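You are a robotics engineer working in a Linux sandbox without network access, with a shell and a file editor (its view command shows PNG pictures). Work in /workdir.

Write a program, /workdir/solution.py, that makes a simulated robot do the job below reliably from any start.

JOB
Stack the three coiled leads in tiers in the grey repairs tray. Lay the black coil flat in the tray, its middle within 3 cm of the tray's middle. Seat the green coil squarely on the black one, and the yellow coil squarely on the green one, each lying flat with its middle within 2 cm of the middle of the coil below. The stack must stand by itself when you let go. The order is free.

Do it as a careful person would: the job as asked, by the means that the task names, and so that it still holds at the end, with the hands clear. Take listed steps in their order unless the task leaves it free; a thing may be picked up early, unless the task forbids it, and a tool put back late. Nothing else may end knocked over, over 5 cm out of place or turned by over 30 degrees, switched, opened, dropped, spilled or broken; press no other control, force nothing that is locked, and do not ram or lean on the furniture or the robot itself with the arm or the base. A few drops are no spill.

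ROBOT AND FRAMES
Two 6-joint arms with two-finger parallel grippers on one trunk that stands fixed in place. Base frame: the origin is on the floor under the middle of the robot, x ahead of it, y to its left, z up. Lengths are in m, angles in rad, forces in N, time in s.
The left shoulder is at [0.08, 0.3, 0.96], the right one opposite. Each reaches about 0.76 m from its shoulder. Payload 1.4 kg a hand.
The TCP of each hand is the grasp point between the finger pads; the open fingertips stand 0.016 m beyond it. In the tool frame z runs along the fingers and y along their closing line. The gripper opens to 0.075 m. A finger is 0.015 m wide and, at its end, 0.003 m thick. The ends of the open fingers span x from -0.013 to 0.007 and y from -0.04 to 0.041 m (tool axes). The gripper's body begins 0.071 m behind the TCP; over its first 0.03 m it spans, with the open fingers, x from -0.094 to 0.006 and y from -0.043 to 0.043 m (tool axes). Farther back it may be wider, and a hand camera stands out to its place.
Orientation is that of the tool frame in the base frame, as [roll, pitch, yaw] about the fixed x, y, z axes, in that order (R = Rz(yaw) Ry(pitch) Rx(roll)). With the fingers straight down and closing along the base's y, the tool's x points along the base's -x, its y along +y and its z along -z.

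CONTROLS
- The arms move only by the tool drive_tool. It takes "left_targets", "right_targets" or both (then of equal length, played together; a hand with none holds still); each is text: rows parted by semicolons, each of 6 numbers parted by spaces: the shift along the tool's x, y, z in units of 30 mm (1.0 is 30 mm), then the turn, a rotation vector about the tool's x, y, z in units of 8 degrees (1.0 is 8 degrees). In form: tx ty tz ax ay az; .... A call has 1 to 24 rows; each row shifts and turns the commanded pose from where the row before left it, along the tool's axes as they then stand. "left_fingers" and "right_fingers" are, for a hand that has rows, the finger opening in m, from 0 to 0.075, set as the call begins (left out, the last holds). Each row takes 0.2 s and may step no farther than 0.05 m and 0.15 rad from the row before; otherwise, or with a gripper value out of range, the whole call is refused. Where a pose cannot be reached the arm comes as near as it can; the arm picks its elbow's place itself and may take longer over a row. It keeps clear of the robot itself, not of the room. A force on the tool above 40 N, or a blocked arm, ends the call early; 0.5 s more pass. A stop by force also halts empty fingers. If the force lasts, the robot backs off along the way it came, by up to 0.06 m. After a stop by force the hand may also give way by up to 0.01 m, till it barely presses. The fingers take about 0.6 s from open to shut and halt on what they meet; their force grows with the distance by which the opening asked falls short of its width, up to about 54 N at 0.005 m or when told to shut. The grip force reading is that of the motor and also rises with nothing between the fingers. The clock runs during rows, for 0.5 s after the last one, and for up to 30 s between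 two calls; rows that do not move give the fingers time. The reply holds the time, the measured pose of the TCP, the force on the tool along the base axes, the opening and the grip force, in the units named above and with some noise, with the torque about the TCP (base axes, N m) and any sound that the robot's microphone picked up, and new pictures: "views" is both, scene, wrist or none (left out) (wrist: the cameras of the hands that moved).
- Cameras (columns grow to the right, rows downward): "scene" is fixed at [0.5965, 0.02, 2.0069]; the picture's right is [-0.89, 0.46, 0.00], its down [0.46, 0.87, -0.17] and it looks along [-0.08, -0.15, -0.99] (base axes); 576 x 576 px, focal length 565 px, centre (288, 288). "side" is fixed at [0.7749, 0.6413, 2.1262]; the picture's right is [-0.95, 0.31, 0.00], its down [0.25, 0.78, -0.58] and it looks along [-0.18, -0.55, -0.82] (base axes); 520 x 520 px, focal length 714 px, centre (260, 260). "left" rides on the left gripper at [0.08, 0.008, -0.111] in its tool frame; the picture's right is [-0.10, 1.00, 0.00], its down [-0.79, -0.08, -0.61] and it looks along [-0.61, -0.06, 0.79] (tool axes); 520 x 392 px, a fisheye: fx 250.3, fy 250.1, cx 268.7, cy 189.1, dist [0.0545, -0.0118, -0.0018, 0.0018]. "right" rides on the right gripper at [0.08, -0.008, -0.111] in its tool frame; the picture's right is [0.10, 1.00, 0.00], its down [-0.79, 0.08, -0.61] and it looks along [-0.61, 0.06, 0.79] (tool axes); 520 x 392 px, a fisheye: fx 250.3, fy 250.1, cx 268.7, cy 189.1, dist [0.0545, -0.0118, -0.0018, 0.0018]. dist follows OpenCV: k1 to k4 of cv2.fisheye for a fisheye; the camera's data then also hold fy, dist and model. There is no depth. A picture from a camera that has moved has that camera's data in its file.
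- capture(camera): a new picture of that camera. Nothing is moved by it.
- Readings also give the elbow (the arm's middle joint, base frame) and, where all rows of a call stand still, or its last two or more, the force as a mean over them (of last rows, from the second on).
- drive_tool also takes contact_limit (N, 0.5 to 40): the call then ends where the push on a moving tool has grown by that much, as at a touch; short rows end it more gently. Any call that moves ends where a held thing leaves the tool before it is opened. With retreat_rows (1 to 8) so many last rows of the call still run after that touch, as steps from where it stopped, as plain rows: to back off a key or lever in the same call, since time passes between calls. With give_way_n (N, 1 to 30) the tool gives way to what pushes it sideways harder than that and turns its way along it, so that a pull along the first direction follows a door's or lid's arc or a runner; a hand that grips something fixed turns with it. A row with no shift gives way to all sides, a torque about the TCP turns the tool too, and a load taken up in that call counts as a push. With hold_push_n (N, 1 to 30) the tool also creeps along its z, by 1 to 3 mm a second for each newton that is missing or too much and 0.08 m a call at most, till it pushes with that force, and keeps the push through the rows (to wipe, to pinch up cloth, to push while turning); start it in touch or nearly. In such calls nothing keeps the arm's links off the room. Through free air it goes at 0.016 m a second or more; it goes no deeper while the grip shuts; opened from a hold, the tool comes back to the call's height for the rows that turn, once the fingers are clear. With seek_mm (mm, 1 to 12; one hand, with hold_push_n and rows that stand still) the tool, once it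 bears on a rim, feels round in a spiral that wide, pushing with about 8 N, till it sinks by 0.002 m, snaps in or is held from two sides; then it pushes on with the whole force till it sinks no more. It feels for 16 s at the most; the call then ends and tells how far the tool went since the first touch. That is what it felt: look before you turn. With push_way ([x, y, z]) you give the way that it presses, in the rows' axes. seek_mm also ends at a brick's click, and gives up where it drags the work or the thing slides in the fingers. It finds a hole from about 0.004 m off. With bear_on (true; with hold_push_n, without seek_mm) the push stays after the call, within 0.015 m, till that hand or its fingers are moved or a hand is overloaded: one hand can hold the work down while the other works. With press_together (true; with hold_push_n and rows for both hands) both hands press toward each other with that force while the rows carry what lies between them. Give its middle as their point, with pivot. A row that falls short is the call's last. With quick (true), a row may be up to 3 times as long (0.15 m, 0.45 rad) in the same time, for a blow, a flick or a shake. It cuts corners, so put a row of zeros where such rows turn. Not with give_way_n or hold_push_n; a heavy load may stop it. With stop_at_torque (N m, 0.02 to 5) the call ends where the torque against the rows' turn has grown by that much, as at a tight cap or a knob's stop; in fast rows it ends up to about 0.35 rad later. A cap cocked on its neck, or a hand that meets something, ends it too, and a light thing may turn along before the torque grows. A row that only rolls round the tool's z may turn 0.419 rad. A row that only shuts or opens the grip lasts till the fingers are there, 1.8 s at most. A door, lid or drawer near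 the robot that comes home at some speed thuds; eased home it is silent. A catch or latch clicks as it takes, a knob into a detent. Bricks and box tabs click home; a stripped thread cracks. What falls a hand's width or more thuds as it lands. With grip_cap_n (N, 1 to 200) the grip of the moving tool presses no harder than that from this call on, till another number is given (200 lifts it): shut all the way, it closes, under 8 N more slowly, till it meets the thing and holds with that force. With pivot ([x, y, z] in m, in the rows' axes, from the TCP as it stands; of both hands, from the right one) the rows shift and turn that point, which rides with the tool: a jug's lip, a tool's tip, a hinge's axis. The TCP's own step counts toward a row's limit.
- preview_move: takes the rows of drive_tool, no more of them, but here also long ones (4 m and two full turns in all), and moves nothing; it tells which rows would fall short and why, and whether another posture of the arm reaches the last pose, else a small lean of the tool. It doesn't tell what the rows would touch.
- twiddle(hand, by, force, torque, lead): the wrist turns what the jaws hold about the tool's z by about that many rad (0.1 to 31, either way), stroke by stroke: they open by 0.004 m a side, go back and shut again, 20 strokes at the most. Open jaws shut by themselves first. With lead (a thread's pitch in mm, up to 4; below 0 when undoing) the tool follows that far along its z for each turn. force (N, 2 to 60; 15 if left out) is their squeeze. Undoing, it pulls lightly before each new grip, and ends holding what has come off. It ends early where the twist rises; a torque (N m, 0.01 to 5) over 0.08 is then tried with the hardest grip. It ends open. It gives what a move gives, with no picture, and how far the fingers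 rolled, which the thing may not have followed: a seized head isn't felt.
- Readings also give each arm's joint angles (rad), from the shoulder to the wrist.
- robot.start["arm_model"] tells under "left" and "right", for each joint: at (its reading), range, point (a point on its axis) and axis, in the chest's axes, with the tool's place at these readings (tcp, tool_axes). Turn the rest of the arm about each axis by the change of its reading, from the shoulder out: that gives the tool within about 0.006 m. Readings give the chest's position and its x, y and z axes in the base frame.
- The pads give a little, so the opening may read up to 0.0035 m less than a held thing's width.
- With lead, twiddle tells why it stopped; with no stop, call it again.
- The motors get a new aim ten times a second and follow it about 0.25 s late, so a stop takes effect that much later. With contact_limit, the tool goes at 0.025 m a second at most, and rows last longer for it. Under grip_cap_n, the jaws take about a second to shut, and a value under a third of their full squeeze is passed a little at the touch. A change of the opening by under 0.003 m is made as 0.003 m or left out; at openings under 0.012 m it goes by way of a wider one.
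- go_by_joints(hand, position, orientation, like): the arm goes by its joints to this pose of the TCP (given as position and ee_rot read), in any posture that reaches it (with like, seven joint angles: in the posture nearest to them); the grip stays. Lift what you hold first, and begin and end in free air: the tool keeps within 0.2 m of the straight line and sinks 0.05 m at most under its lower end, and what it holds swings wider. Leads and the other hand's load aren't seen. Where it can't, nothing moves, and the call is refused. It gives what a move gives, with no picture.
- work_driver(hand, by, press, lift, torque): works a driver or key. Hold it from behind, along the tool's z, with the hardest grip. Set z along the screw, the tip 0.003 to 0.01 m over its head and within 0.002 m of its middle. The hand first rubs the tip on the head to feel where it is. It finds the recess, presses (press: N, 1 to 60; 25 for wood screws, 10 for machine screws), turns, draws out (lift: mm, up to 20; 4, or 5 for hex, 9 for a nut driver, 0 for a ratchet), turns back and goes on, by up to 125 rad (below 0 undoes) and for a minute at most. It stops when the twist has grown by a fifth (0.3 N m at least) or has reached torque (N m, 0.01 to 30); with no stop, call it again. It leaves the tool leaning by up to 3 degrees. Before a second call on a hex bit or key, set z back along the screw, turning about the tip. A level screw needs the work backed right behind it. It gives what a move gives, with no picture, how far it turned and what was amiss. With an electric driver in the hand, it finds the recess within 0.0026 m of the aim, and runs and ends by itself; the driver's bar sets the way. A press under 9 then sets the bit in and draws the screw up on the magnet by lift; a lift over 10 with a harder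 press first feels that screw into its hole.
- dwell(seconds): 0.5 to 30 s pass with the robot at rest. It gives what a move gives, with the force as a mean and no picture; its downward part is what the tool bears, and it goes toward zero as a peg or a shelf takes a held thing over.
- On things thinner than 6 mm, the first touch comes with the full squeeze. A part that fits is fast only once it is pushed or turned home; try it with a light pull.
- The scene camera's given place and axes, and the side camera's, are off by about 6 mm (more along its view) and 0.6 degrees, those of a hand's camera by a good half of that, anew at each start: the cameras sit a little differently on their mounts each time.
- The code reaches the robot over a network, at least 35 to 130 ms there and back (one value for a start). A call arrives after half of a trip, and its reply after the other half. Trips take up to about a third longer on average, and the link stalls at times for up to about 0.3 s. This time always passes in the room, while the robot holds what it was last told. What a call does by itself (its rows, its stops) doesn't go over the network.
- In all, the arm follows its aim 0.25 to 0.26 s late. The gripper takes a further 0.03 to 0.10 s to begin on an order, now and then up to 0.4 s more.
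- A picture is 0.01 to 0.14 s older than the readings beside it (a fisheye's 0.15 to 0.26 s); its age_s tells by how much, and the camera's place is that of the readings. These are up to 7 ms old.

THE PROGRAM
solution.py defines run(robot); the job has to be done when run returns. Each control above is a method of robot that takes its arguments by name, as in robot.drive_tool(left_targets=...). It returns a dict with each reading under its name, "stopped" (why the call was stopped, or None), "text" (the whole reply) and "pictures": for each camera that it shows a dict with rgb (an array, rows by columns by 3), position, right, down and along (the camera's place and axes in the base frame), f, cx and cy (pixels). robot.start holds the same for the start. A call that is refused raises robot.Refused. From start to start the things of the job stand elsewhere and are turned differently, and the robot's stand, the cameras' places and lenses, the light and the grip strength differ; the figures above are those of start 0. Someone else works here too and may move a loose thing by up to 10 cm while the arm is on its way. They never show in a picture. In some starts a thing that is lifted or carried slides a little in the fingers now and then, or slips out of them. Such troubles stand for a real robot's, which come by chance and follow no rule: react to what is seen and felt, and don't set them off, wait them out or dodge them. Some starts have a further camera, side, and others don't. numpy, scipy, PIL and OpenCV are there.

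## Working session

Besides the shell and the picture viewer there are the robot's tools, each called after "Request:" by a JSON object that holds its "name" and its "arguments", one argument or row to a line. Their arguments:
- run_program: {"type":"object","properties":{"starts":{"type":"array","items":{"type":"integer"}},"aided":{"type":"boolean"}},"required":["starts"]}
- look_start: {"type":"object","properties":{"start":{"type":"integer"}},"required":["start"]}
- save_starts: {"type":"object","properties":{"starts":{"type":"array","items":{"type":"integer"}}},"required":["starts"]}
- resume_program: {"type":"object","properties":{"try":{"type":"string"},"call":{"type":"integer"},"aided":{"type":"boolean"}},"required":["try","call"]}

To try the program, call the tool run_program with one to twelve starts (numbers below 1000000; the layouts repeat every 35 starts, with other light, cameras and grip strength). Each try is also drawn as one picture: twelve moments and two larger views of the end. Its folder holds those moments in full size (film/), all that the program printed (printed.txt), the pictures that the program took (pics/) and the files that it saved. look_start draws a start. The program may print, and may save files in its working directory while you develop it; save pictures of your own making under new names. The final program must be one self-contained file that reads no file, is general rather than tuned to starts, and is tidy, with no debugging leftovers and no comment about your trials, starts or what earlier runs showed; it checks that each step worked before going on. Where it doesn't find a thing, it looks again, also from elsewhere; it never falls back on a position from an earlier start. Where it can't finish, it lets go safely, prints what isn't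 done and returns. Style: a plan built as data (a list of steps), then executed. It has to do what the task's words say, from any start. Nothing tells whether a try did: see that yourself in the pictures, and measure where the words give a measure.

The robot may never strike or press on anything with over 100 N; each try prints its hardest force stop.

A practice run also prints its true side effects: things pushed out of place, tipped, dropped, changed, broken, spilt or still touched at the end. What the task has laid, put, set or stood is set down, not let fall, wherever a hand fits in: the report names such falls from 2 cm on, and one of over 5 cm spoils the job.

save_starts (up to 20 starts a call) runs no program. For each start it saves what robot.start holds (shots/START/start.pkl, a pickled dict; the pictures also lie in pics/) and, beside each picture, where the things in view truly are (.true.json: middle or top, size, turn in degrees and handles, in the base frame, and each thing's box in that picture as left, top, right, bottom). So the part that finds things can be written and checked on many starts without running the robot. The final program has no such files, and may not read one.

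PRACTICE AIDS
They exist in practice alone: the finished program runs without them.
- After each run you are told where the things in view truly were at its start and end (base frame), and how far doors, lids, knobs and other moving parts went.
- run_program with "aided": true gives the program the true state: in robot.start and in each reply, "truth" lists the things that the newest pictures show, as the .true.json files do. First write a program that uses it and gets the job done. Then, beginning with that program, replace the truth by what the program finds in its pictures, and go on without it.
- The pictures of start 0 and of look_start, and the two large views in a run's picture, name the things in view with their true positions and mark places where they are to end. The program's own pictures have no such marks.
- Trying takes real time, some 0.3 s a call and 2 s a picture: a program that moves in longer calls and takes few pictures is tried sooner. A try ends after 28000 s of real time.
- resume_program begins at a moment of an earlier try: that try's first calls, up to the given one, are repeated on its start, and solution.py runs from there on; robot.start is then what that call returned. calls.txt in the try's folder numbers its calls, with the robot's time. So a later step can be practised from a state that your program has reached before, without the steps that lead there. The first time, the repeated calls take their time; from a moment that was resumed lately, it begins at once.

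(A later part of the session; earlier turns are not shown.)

```bash
cd /workdir; sed -n 1,420p solution.py
```

```text
"""Stack three coiled leads in the repairs tray: black, then green, then yellow."""

import re
from collections import Counter, namedtuple

import cv2
import numpy as np
from scipy.optimize import linprog
from scipy.spatial.transform import Rotation

rad = np.radians
UP = np.array([0.0, 0.0, 1.0])
FLAT = np.array([1.0, 1.0, 0.0])

BENCH = 0.90
TRAY_HALF, TRAY_HEIGHT, TRAY_WALL, TRAY_FLOOR = np.array([0.10, 0.13]), 0.05, 0.01, 0.004
COIL_HEIGHT, COIL_WALL, COIL_WEIGHT = 0.03, 0.016, 1.7
COIL_MIDLINE = np.array([0.0545, 0.0615])
COIL_REACH = COIL_MIDLINE.max() + COIL_WALL / 2
COLOURS = ("black", "green", "yellow")


# ---------------------------------------------------------------- poses

Pose = namedtuple("Pose", "p R")


def turn(axis, angle):
    """Rotation matrix about the coordinate axis 0, 1 or 2."""
    c, s = np.cos(angle), np.sin(angle)
    i, j = (axis + 1) % 3, (axis + 2) % 3
    m = np.eye(3)
    m[i, i], m[i, j], m[j, i], m[j, j] = c, -s, s, c
    return m


def rotvec(matrix):
    return Rotation.from_matrix(matrix).as_rotvec()


def rotation(vector):
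    return Rotation.from_rotvec(vector).as_matrix()


def length(v):
    return float(np.linalg.norm(v))


def unit(v):
    return v / max(length(v), 1e-9)


def bearing(v):
    return np.arctan2(v[1], v[0])


def apart(a, b):
    """Distance of two points as seen from above."""
    return length((a - b)[:2])


def ramp(value, zero, one):
    return np.clip((value - zero) / (one - zero), 0.0, 1.0)


def block(xs, ys, zs):
    return np.stack(np.meshgrid(xs, ys, zs), -1).reshape(-1, 3)


def compose(a, b):
    return Pose(a.p + a.R @ b.p, a.R @ b.R)


def inverse(a):
    return Pose(-a.R.T @ a.p, a.R.T)


def shifted(pose, by):
    return Pose(pose.p + by, pose.R)


def carry(pose, points):
    """Points given in a thing's own axes, in the base frame."""
    return pose.p + points @ pose.R.T


def tilt_of(pose):
    return np.arccos(min(1.0, abs(pose.R[2, 2])))


def between(a, b, step, step_turn=0.11):
    """Poses on the straight way from pose a (left out) to pose b."""
    twist = rotvec(a.R.T @ b.R)
    n = max(1, int(np.ceil(max(length(b.p - a.p) / step, length(twist) / step_turn))))
    return [Pose(a.p + (b.p - a.p) * k / n, a.R @ rotation(twist * k / n)) for k in range(1, n + 1)]


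# ---------------------------------------------------------------- arms

HANDS = ("left", "right")
ARM_BASE = {"left": np.array([0.06, 0.3, 0.96]), "right": np.array([0.06, -0.3, 0.96])}
SHOULDER_OUT, UPPER_ARM, WRIST_LINK = 0.02, 0.264, 0.074
FOREARM, FOREARM_BEND = np.hypot(0.245, 0.06), np.arctan2(0.06, 0.245)
WRIST_TO_TCP = np.array([0.044, 0.0, 0.1663])
FINGERTIP = 0.016
FINGERS_DOWN = np.diag([-1.0, 1.0, -1.0])
TOOL_AT_ZERO = np.array([[0.0, 0.0, 1.0], [0.0, 1.0, 0.0], [-1.0, 0.0, 0.0]])
LEAST_BEND, STRETCHED, PACE = 0.24, 0.9, 0.16
JOINT_LOW = np.array([-2.5, -1.5, FOREARM_BEND + LEAST_BEND, -1.5, -1.5, -2.02])
JOINT_HIGH = np.array([2.5, 2.0, 3.0, 1.5, 1.5, 2.02])
JOINT_LEEWAY = np.array([0.03, 0.03, 0.05, 0.025, 0.025, 0.025])
STIFFNESS = np.array([80.0, 80.0, 80.0, 10.0, 9.0, 9.0])
FRICTION_LAG = np.array([0.003, 0.012, 0.008, 0.007, 0.005, 0.005])
HAND_DROOP = np.array([-0.02, 0.0, -0.11]), -0.8 * UP


def hand_parts(opening):
    """The hand as convex clouds of points in the tool frame: two fingers, the body and the camera."""
    stations = ((FINGERTIP, -0.008, 0.003), (0.006, -0.012, 0.005), (-0.004, -0.016, 0.008), (-0.015, -0.027, 0.014),
                (-0.027, -0.039, 0.020), (-0.04, -0.052, 0.027), (-0.055, -0.067, 0.031))
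    fingers = [np.vstack([block(np.linspace(back, 0.007, 3), side * (opening / 2 + np.array([0, thick])), z)
                          for z, back, thick in stations]) for side in (-1, 1)]
    body = block(np.linspace(-0.094, 0.006, 6), np.linspace(-0.048, 0.048, 5), (-0.071, -0.09, -0.11, -0.135, -0.16))
    camera = np.vstack([block((0.071, 0.088, 0.105), (-0.025, 0.0, 0.025), (-0.104, -0.121, -0.138)),
                        block((0.02, 0.037, 0.054), (-0.015, 0.015), -0.113)])
    return fingers + [body, camera]


def joints_for(hand, pose, least_bend=0.0):
    """Joint angles for a tool pose; beyond reach the elbow comes out at its least bend."""
    w = pose.p - pose.R @ WRIST_TO_TCP - ARM_BASE[hand]
    swing = bearing(w)
    m = turn(2, -swing) @ pose.R @ TOOL_AT_ZERO.T
    pitch = np.arctan2(-m[2, 0], m[0, 0])
    x = np.hypot(w[0], w[1]) - SHOULDER_OUT - WRIST_LINK * np.cos(pitch)
    z = w[2] + WRIST_LINK * np.sin(pitch)
    cosine = (x * x + z * z - UPPER_ARM ** 2 - FOREARM ** 2) / (2 * UPPER_ARM * FOREARM)
    bend = max(least_bend, np.arccos(min(1.0, max(-1.0, cosine))))
    lift = np.arctan2(x, z) - np.arctan2(FOREARM * np.sin(bend), UPPER_ARM + FOREARM * np.cos(bend))
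    elbow = bend + FOREARM_BEND
    return np.array([swing, lift, elbow, pitch - lift - elbow + np.pi / 2,
                     np.arcsin(min(1.0, max(-1.0, m[1, 0]))), np.arctan2(-m[1, 2], m[1, 1])])


def pose_for(hand, q):
    """Tool pose at the given joint angles."""
    fore = q[1] + q[2] - FOREARM_BEND
    pitch = q[1] + q[2] + q[3] - np.pi / 2
    x = SHOULDER_OUT + UPPER_ARM * np.sin(q[1]) + FOREARM * np.sin(fore) + WRIST_LINK * np.cos(pitch)
    z = UPPER_ARM * np.cos(q[1]) + FOREARM * np.cos(fore) - WRIST_LINK * np.sin(pitch)
    R = turn(2, q[0]) @ turn(1, pitch) @ turn(2, q[4]) @ turn(0, q[5]) @ TOOL_AT_ZERO
    return Pose(ARM_BASE[hand] + turn(2, q[0]) @ [x, 0.0, z] + R @ WRIST_TO_TCP, R)


def yielding(hand, q, point, force):
    """How far the soft joints give way to a force that acts on a point of the tool."""
    here = carry(pose_for(hand, q), point)
    levers = np.array([carry(pose_for(hand, q + nudge), point) - here for nudge in 1e-4 * np.eye(6)]) / 1e-4
    return levers @ force / STIFFNESS


class Arm:
    """One arm. Its poses are in the scene camera's frame, which lies off the readings by a learnt offset."""

    def __init__(self, robot, hand):
        self.robot, self.hand = robot, hand
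        self.offset, self.trim, self.brace = np.zeros(3), np.zeros(3), np.zeros(6)
        self.burden = None
        self.take(robot.start)
        self.aim = self.reading

    def take(self, reply):
        self.reading = Pose(np.array(reply[self.hand + "_position"], float),
                            Rotation.from_euler("xyz", reply[self.hand + "_ee_rot"]).as_matrix())
        self.opening = reply[self.hand + "_grip_width"]

    @property
    def pose(self):
        return shifted(self.reading, self.offset)

    def outward(self, point):
        """The level way from the shoulder to a point, and how far that is."""
        way = (point - self.offset - ARM_BASE[self.hand]) * FLAT
        return unit(way), length(way) - SHOULDER_OUT

    def joints(self, pose, least_bend=0.0):
        return joints_for(self.hand, shifted(pose, -self.offset), least_bend)

    def posture(self, pose):
        """The joint angles that the arm takes for a pose. Where it is too short, the hand leans outward."""
        if self.joints(pose)[2] < JOINT_LOW[2]:
            axis, lean = np.cross(self.outward(pose.p)[0], UP), 0.0
            for step in rad(12.0) / 2 ** np.arange(7):
                lean += step * (self.joints(Pose(pose.p, rotation((lean + step) * axis) @ pose.R))[2] < JOINT_LOW[2])
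            pose = Pose(pose.p, rotation(lean * axis) @ pose.R)
        return np.clip(self.joints(pose, LEAST_BEND), JOINT_LOW, JOINT_HIGH)

    def nearest(self, pose):
        """The pose that the arm comes to when it is sent to this one."""
        return shifted(pose_for(self.hand, self.posture(pose)), self.offset)

    def strain(self, pose, spare=0.0):
        """A cost for joints near their ends; infinite if the pose, set farther out by spare, is out of reach."""
        q = self.joints(shifted(pose, spare * self.outward(pose.p)[0]))
        slack = np.minimum(q - JOINT_LOW, JOINT_HIGH - q)
        return np.inf if slack.min() < 0 else float(np.sum(ramp(slack, 0.5, 0.0) ** 2))

    def bodies(self, pose=None):
        """Convex clouds that cover the hand and the arm's links."""
        pose = self.pose if pose is None else pose
        q, base = self.joints(pose), ARM_BASE[self.hand] + self.offset
        swing = turn(2, q[0])
        elbow = base + swing @ [SHOULDER_OUT + UPPER_ARM * np.sin(q[1]), 0.0, UPPER_ARM * np.cos(q[1])]
        wrist = pose.p - pose.R @ WRIST_TO_TCP
        knuckle = wrist - WRIST_LINK * swing @ turn(1, q[1] + q[2] + q[3] - np.pi / 2)[:, 0]
        ball, chain = 0.04 * block((-1, 1), (-1, 1), (-1, 1)) @ swing.T, (base, elbow, knuckle, wrist)
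        return ([carry(pose, part) for part in hand_parts(self.opening)]
                + [np.vstack([a + ball, b + ball]) for a, b in zip(chain, chain[1:])])

    def call(self, control, aims, **arguments):
        """Use a control that commands these aims, and note how far it got. False if refused, stopped or short."""
        try:
            reply = getattr(self.robot, control)(**arguments)
        except self.robot.Refused:
            return False
        self.take(reply)
        short = re.search(r"out of reach.*?row ([1-9]\d*)", reply["text"])
        self.aim = aims[:int(short[1])][-1] if short else aims[-1]
        if reply["stopped"]:
            self.aim, self.brace = self.reading, np.zeros(6)
        return not (reply["stopped"] or short)

    def send(self, aims, fingers=None):
        """Command a run of poses, given like the readings."""
        poses = [self.aim]
        for aim in aims:
            poses += between(poses[-1], aim, 0.048, 0.145)
        for k in range(0, len(poses) - 1, 24):
            part = poses[k:k + 25]
            rows = [np.r_[a.R.T @ (b.p - a.p) / 0.03, rotvec(a.R.T @ b.R) / rad(8)] for a, b in zip(part, part[1:])]
            arguments = {self.hand + "_targets": "; ".join(" ".join("%.5f" % v for v in row) for row in rows)}
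            if fingers is not None:
                arguments[self.hand + "_fingers"] = fingers
            if not self.call("drive_tool", part[1:], **arguments):
                return False
        return True

    def rest_at(self, pose):
        """Go to a pose nearby by the joints. That also brings the robot's commanded pose into step with the aim."""
        aim = shifted(pose, -self.offset)
        if self.call("go_by_joints", [aim], hand=self.hand, position=aim.p.tolist(),
                     orientation=Rotation.from_matrix(aim.R).as_euler("xyz").tolist(),
                     like=list(self.robot.start[self.hand + "_joint angles"])):
            self.brace = np.zeros(6)

    def postures(self, poses):
        """Joint angles along the poses, in smaller steps toward full stretch, where the arm is apt to swing."""
        way = [self.posture(self.pose)]
        for pose in poses:
            last, q = way[-1], self.posture(pose)
            steps = np.abs(q - last)[1:4].max() / (PACE * (min(q[2], last[2]) - FOREARM_BEND))
            way += list(np.linspace(last, q, int(steps) + 2)[1:])
        return way[1:]

    def follow(self, poses, free=True, fingers=None):
        """Go through the poses, each joint led by its friction and its burden. In free air the rest is learnt."""
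        at, lead, aims, postures = self.joints(self.pose), np.zeros(6), [], self.postures(poses)
        for k, q in enumerate(postures, 1):
            moves = np.abs(q - at) > 0.002
            lead = np.where(moves, np.sign(q - at) * FRICTION_LAG, lead)
            at = np.where(moves, q, at)
            wanted = -sum(yielding(self.hand, q, *load) for load in (HAND_DROOP, self.burden) if load)
            self.brace = self.brace + (wanted - self.brace) / max(min(4, len(postures)) - k + 1, 1)
            aim = shifted(pose_for(self.hand, q + lead + self.brace), self.trim)
            aim = joints_for(self.hand, aim, LEAST_BEND - JOINT_LEEWAY[2])
            aims.append(pose_for(self.hand, np.clip(aim, JOINT_LOW - JOINT_LEEWAY, JOINT_HIGH + JOINT_LEEWAY)))
        rows_to_settle = 5 if free and q[2] < STRETCHED else 1
        if not self.send(aims + aims[-1:] * rows_to_settle, fingers):
            return False
        missed = pose_for(self.hand, q).p - self.reading.p
        if free and length(missed) < 0.035:
            self.trim = np.clip(self.trim + 0.6 * missed, -0.015, 0.015)
        return not free or length(missed) < 0.035

    def go(self, *stations, step=0.03, **options):
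        """Straight lines through the stations, slowing at the end."""
        poses = [self.pose]
        for station in stations:
            poses += between(poses[-1], station, step)
        return self.follow(poses[1:-1] + between(poses[-2], poses[-1], max(step / 3, 0.004), 0.05), **options)

    def grip(self, opening, rows=3):
        return self.send([self.aim] * rows, fingers=opening)


# ---------------------------------------------------------------- seeing

WOOD = np.array([170.0, 150.0, 122.0])
CELL, EDGE_NOISE = 0.0025, 0.002
GRID = np.stack(np.meshgrid(np.arange(0.15, 1.1, CELL), np.arange(-0.75, 0.75, CELL), indexing="ij"), -1)

Sighting = namedtuple("Sighting", "pose quality shown")
Marks = namedtuple("Marks", "points own tint grain")


def oval(half_axes, angles, z=0.0):
    return np.stack([half_axes[0] * np.cos(angles), half_axes[1] * np.sin(angles), 0 * angles + z], -1)


def coil_outline():
    """Points on the outer face of a coil."""
    angles = np.linspace(0, 2 * np.pi, 60, endpoint=False)
    section = ((-0.003, -0.014), (0.0, -0.010), (0.0, 0.010), (-0.003, 0.014))
    return np.vstack([oval(np.array([0.0585, 0.0665]) + out, angles, z) for out, z in section])


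def tray_outline():
    """The rounded corners of the tray."""
    levels = (-TRAY_HEIGHT / 2, TRAY_HEIGHT / 2)
    return np.vstack([block((-x, x), (-y, y), levels) for x, y in TRAY_HALF - 0.008 * np.eye(2)])


def balanced(weights):
    return (weights - weights.mean()) / np.abs(weights - weights.mean()).sum()


def plug_marks():
    """Points inside a coil, weighted for two dark plugs with bright tips."""
    x, y = np.mgrid[-17:18, -17:18].reshape(2, -1) * 0.002
    x, y = x[np.hypot(x, y) < 0.0345], y[np.hypot(x, y) < 0.0345]
    off = np.abs(np.abs(x) - 0.012)
    tips, bodies = (off < 0.006) & (y > 0.011) & (y < 0.026), (off < 0.008) & (y > -0.024) & (y < 0.01)
    return np.c_[x, y, 0 * x], balanced(1.0 * tips - bodies)


def strap_marks():
    """Points on a coil's top, weighted for a gap in its colour at either strap."""
    angles = rad(np.arange(-24.0, 25, 3))
    arcs = [oval((r, r + 0.008), angles + side, 0.012) for side in (0, np.pi) for r in (0.050, 0.053)]
    return np.vstack(arcs), balanced(np.tile(-1.0 * (np.abs(angles) < rad(7)), 4))


COIL_OUTLINE, TRAY_OUTLINE, PLUG_MARKS, STRAP_MARKS = coil_outline(), tray_outline(), plug_marks(), strap_marks()


def peaks(score, count, least, gap):
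    """The cells of a map's highest peaks, at least so high and so many cells apart."""
    score, cells = score.astype(np.float32), []
    while len(cells) < count and score.max() > least:
        cells.append(np.unravel_index(score.argmax(), score.shape))
        least = max(least, 0.5 * score.max())
        cv2.circle(score, (int(cells[-1][1]), int(cells[-1][0])), gap, 0.0, -1)
    return cells


def correlation(rows, pattern):
    """How well each row follows a pattern, from -1 to 1."""
    if len(pattern) < 20:
        return np.zeros(len(rows))
    rows, pattern = rows - rows.mean(1, keepdims=True), pattern - pattern.mean()
    return rows @ pattern / (np.linalg.norm(rows, axis=1) * length(pattern) + 1e-9)


class View:
    """One picture, balanced on the wood of the bench, with a map of likeness for each kind of thing."""

    def __init__(self, picture, offset=0.0):
        self.picture = picture
        self.origin = np.array(picture["position"], float) + offset
        self.axes = np.array([picture[k] for k in ("right", "down", "along")], float)
        rgb = cv2.GaussianBlur(np.asarray(picture["rgb"], np.float32), (0, 0), 0.6)
        r, g, b = rgb.transpose(2, 0, 1)
        warm = (r > 1.1 * b) & (r > 0.97 * g) & (b > 0.5 * r) & (r > 0.5 * np.percentile(r, 90))
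        r, g, b = (rgb * (WOOD / np.median(rgb[warm], axis=0) if warm.sum() > 500 else 1.0)).transpose(2, 0, 1)
        total, top = r + g + b + 20, np.maximum(np.maximum(r, g), b)
        yellow = ramp((np.minimum(r, g) - b) / total, 0.15, 0.27)
        green = ramp((g - np.maximum(r, b)) / total, 0.025, 0.11)
        plain = 1 - np.maximum(yellow, green)
        cool = ramp((b - r) / total, -0.045, 0.0)
        self.maps = {"yellow": yellow, "green": green,
                     "black": plain * ramp(np.log(top + 1), np.log(75), np.log(24)),
                     "tray": plain * np.maximum(cool * ramp(top, 185, 115), ramp(top, 85, 50)),
                     "wood": plain * np.maximum((1 - cool) * ramp(top, 45, 70), ramp(top, 195, 215)),
                     "light": np.log(total)}
        self.open = np.ones(top.shape, np.float32)
        if picture.get("model") == "fisheye":
            rows, columns = np.indices(top.shape)
            self.open[np.hypot(rows - top.shape[0] / 2, columns - top.shape[1] / 2) > 0.53 * top.shape[1]] = 0

    def solid(self, kind, scale):
        """A thing's map with the narrow gaps between the strands of a coil filled."""
        size = 2 * int(0.004 * scale) + 1
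        brush = cv2.getStructuringElement(cv2.MORPH_ELLIPSE, (size, size))
        return cv2.morphologyEx(self.maps[kind], cv2.MORPH_CLOSE, brush)

    def project(self, points):
        picture = self.picture
        x, y, z = np.moveaxis((points - self.origin) @ self.axes.T, -1, 0)
        if picture.get("model") == "fisheye":
            off = np.maximum(np.hypot(x, y), 1e-9)
            angle = np.minimum(np.arctan2(off, z), 1.6)
            scale = angle * (1 + sum(k * angle ** (2 * i + 2) for i, k in enumerate(picture["dist"]))) / off
        else:
            scale = 1 / np.maximum(z, 1e-3)
        return np.stack([picture["cx"] + picture["f"] * x * scale,
                         picture["cy"] + picture.get("fy", picture["f"]) * y * scale], -1) - 0.5

    def read(self, image, pixels):
        flat = np.clip(pixels, -99, 9999).astype(np.float32).reshape(len(pixels), -1, 2)
        return cv2.remap(image.astype(np.float32), flat, None, cv2.INTER_LINEAR).reshape(pixels.shape[:-1])

    def hide(self, bodies, margin=0):
        """Rule out what lies behind these convex clouds of points, with a margin in pixels."""
        for body in bodies:
            hull = cv2.convexHull(np.clip(self.project(body), -4000, 4000).astype(np.int32))
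            cv2.fillConvexPoly(self.open, hull, 0.0)
            cv2.polylines(self.open, [hull], True, 0.0, 2 * margin + 1)

    def share_hidden(self, bodies, coil):
        """How much of a coil's rim these convex clouds would hide."""
```

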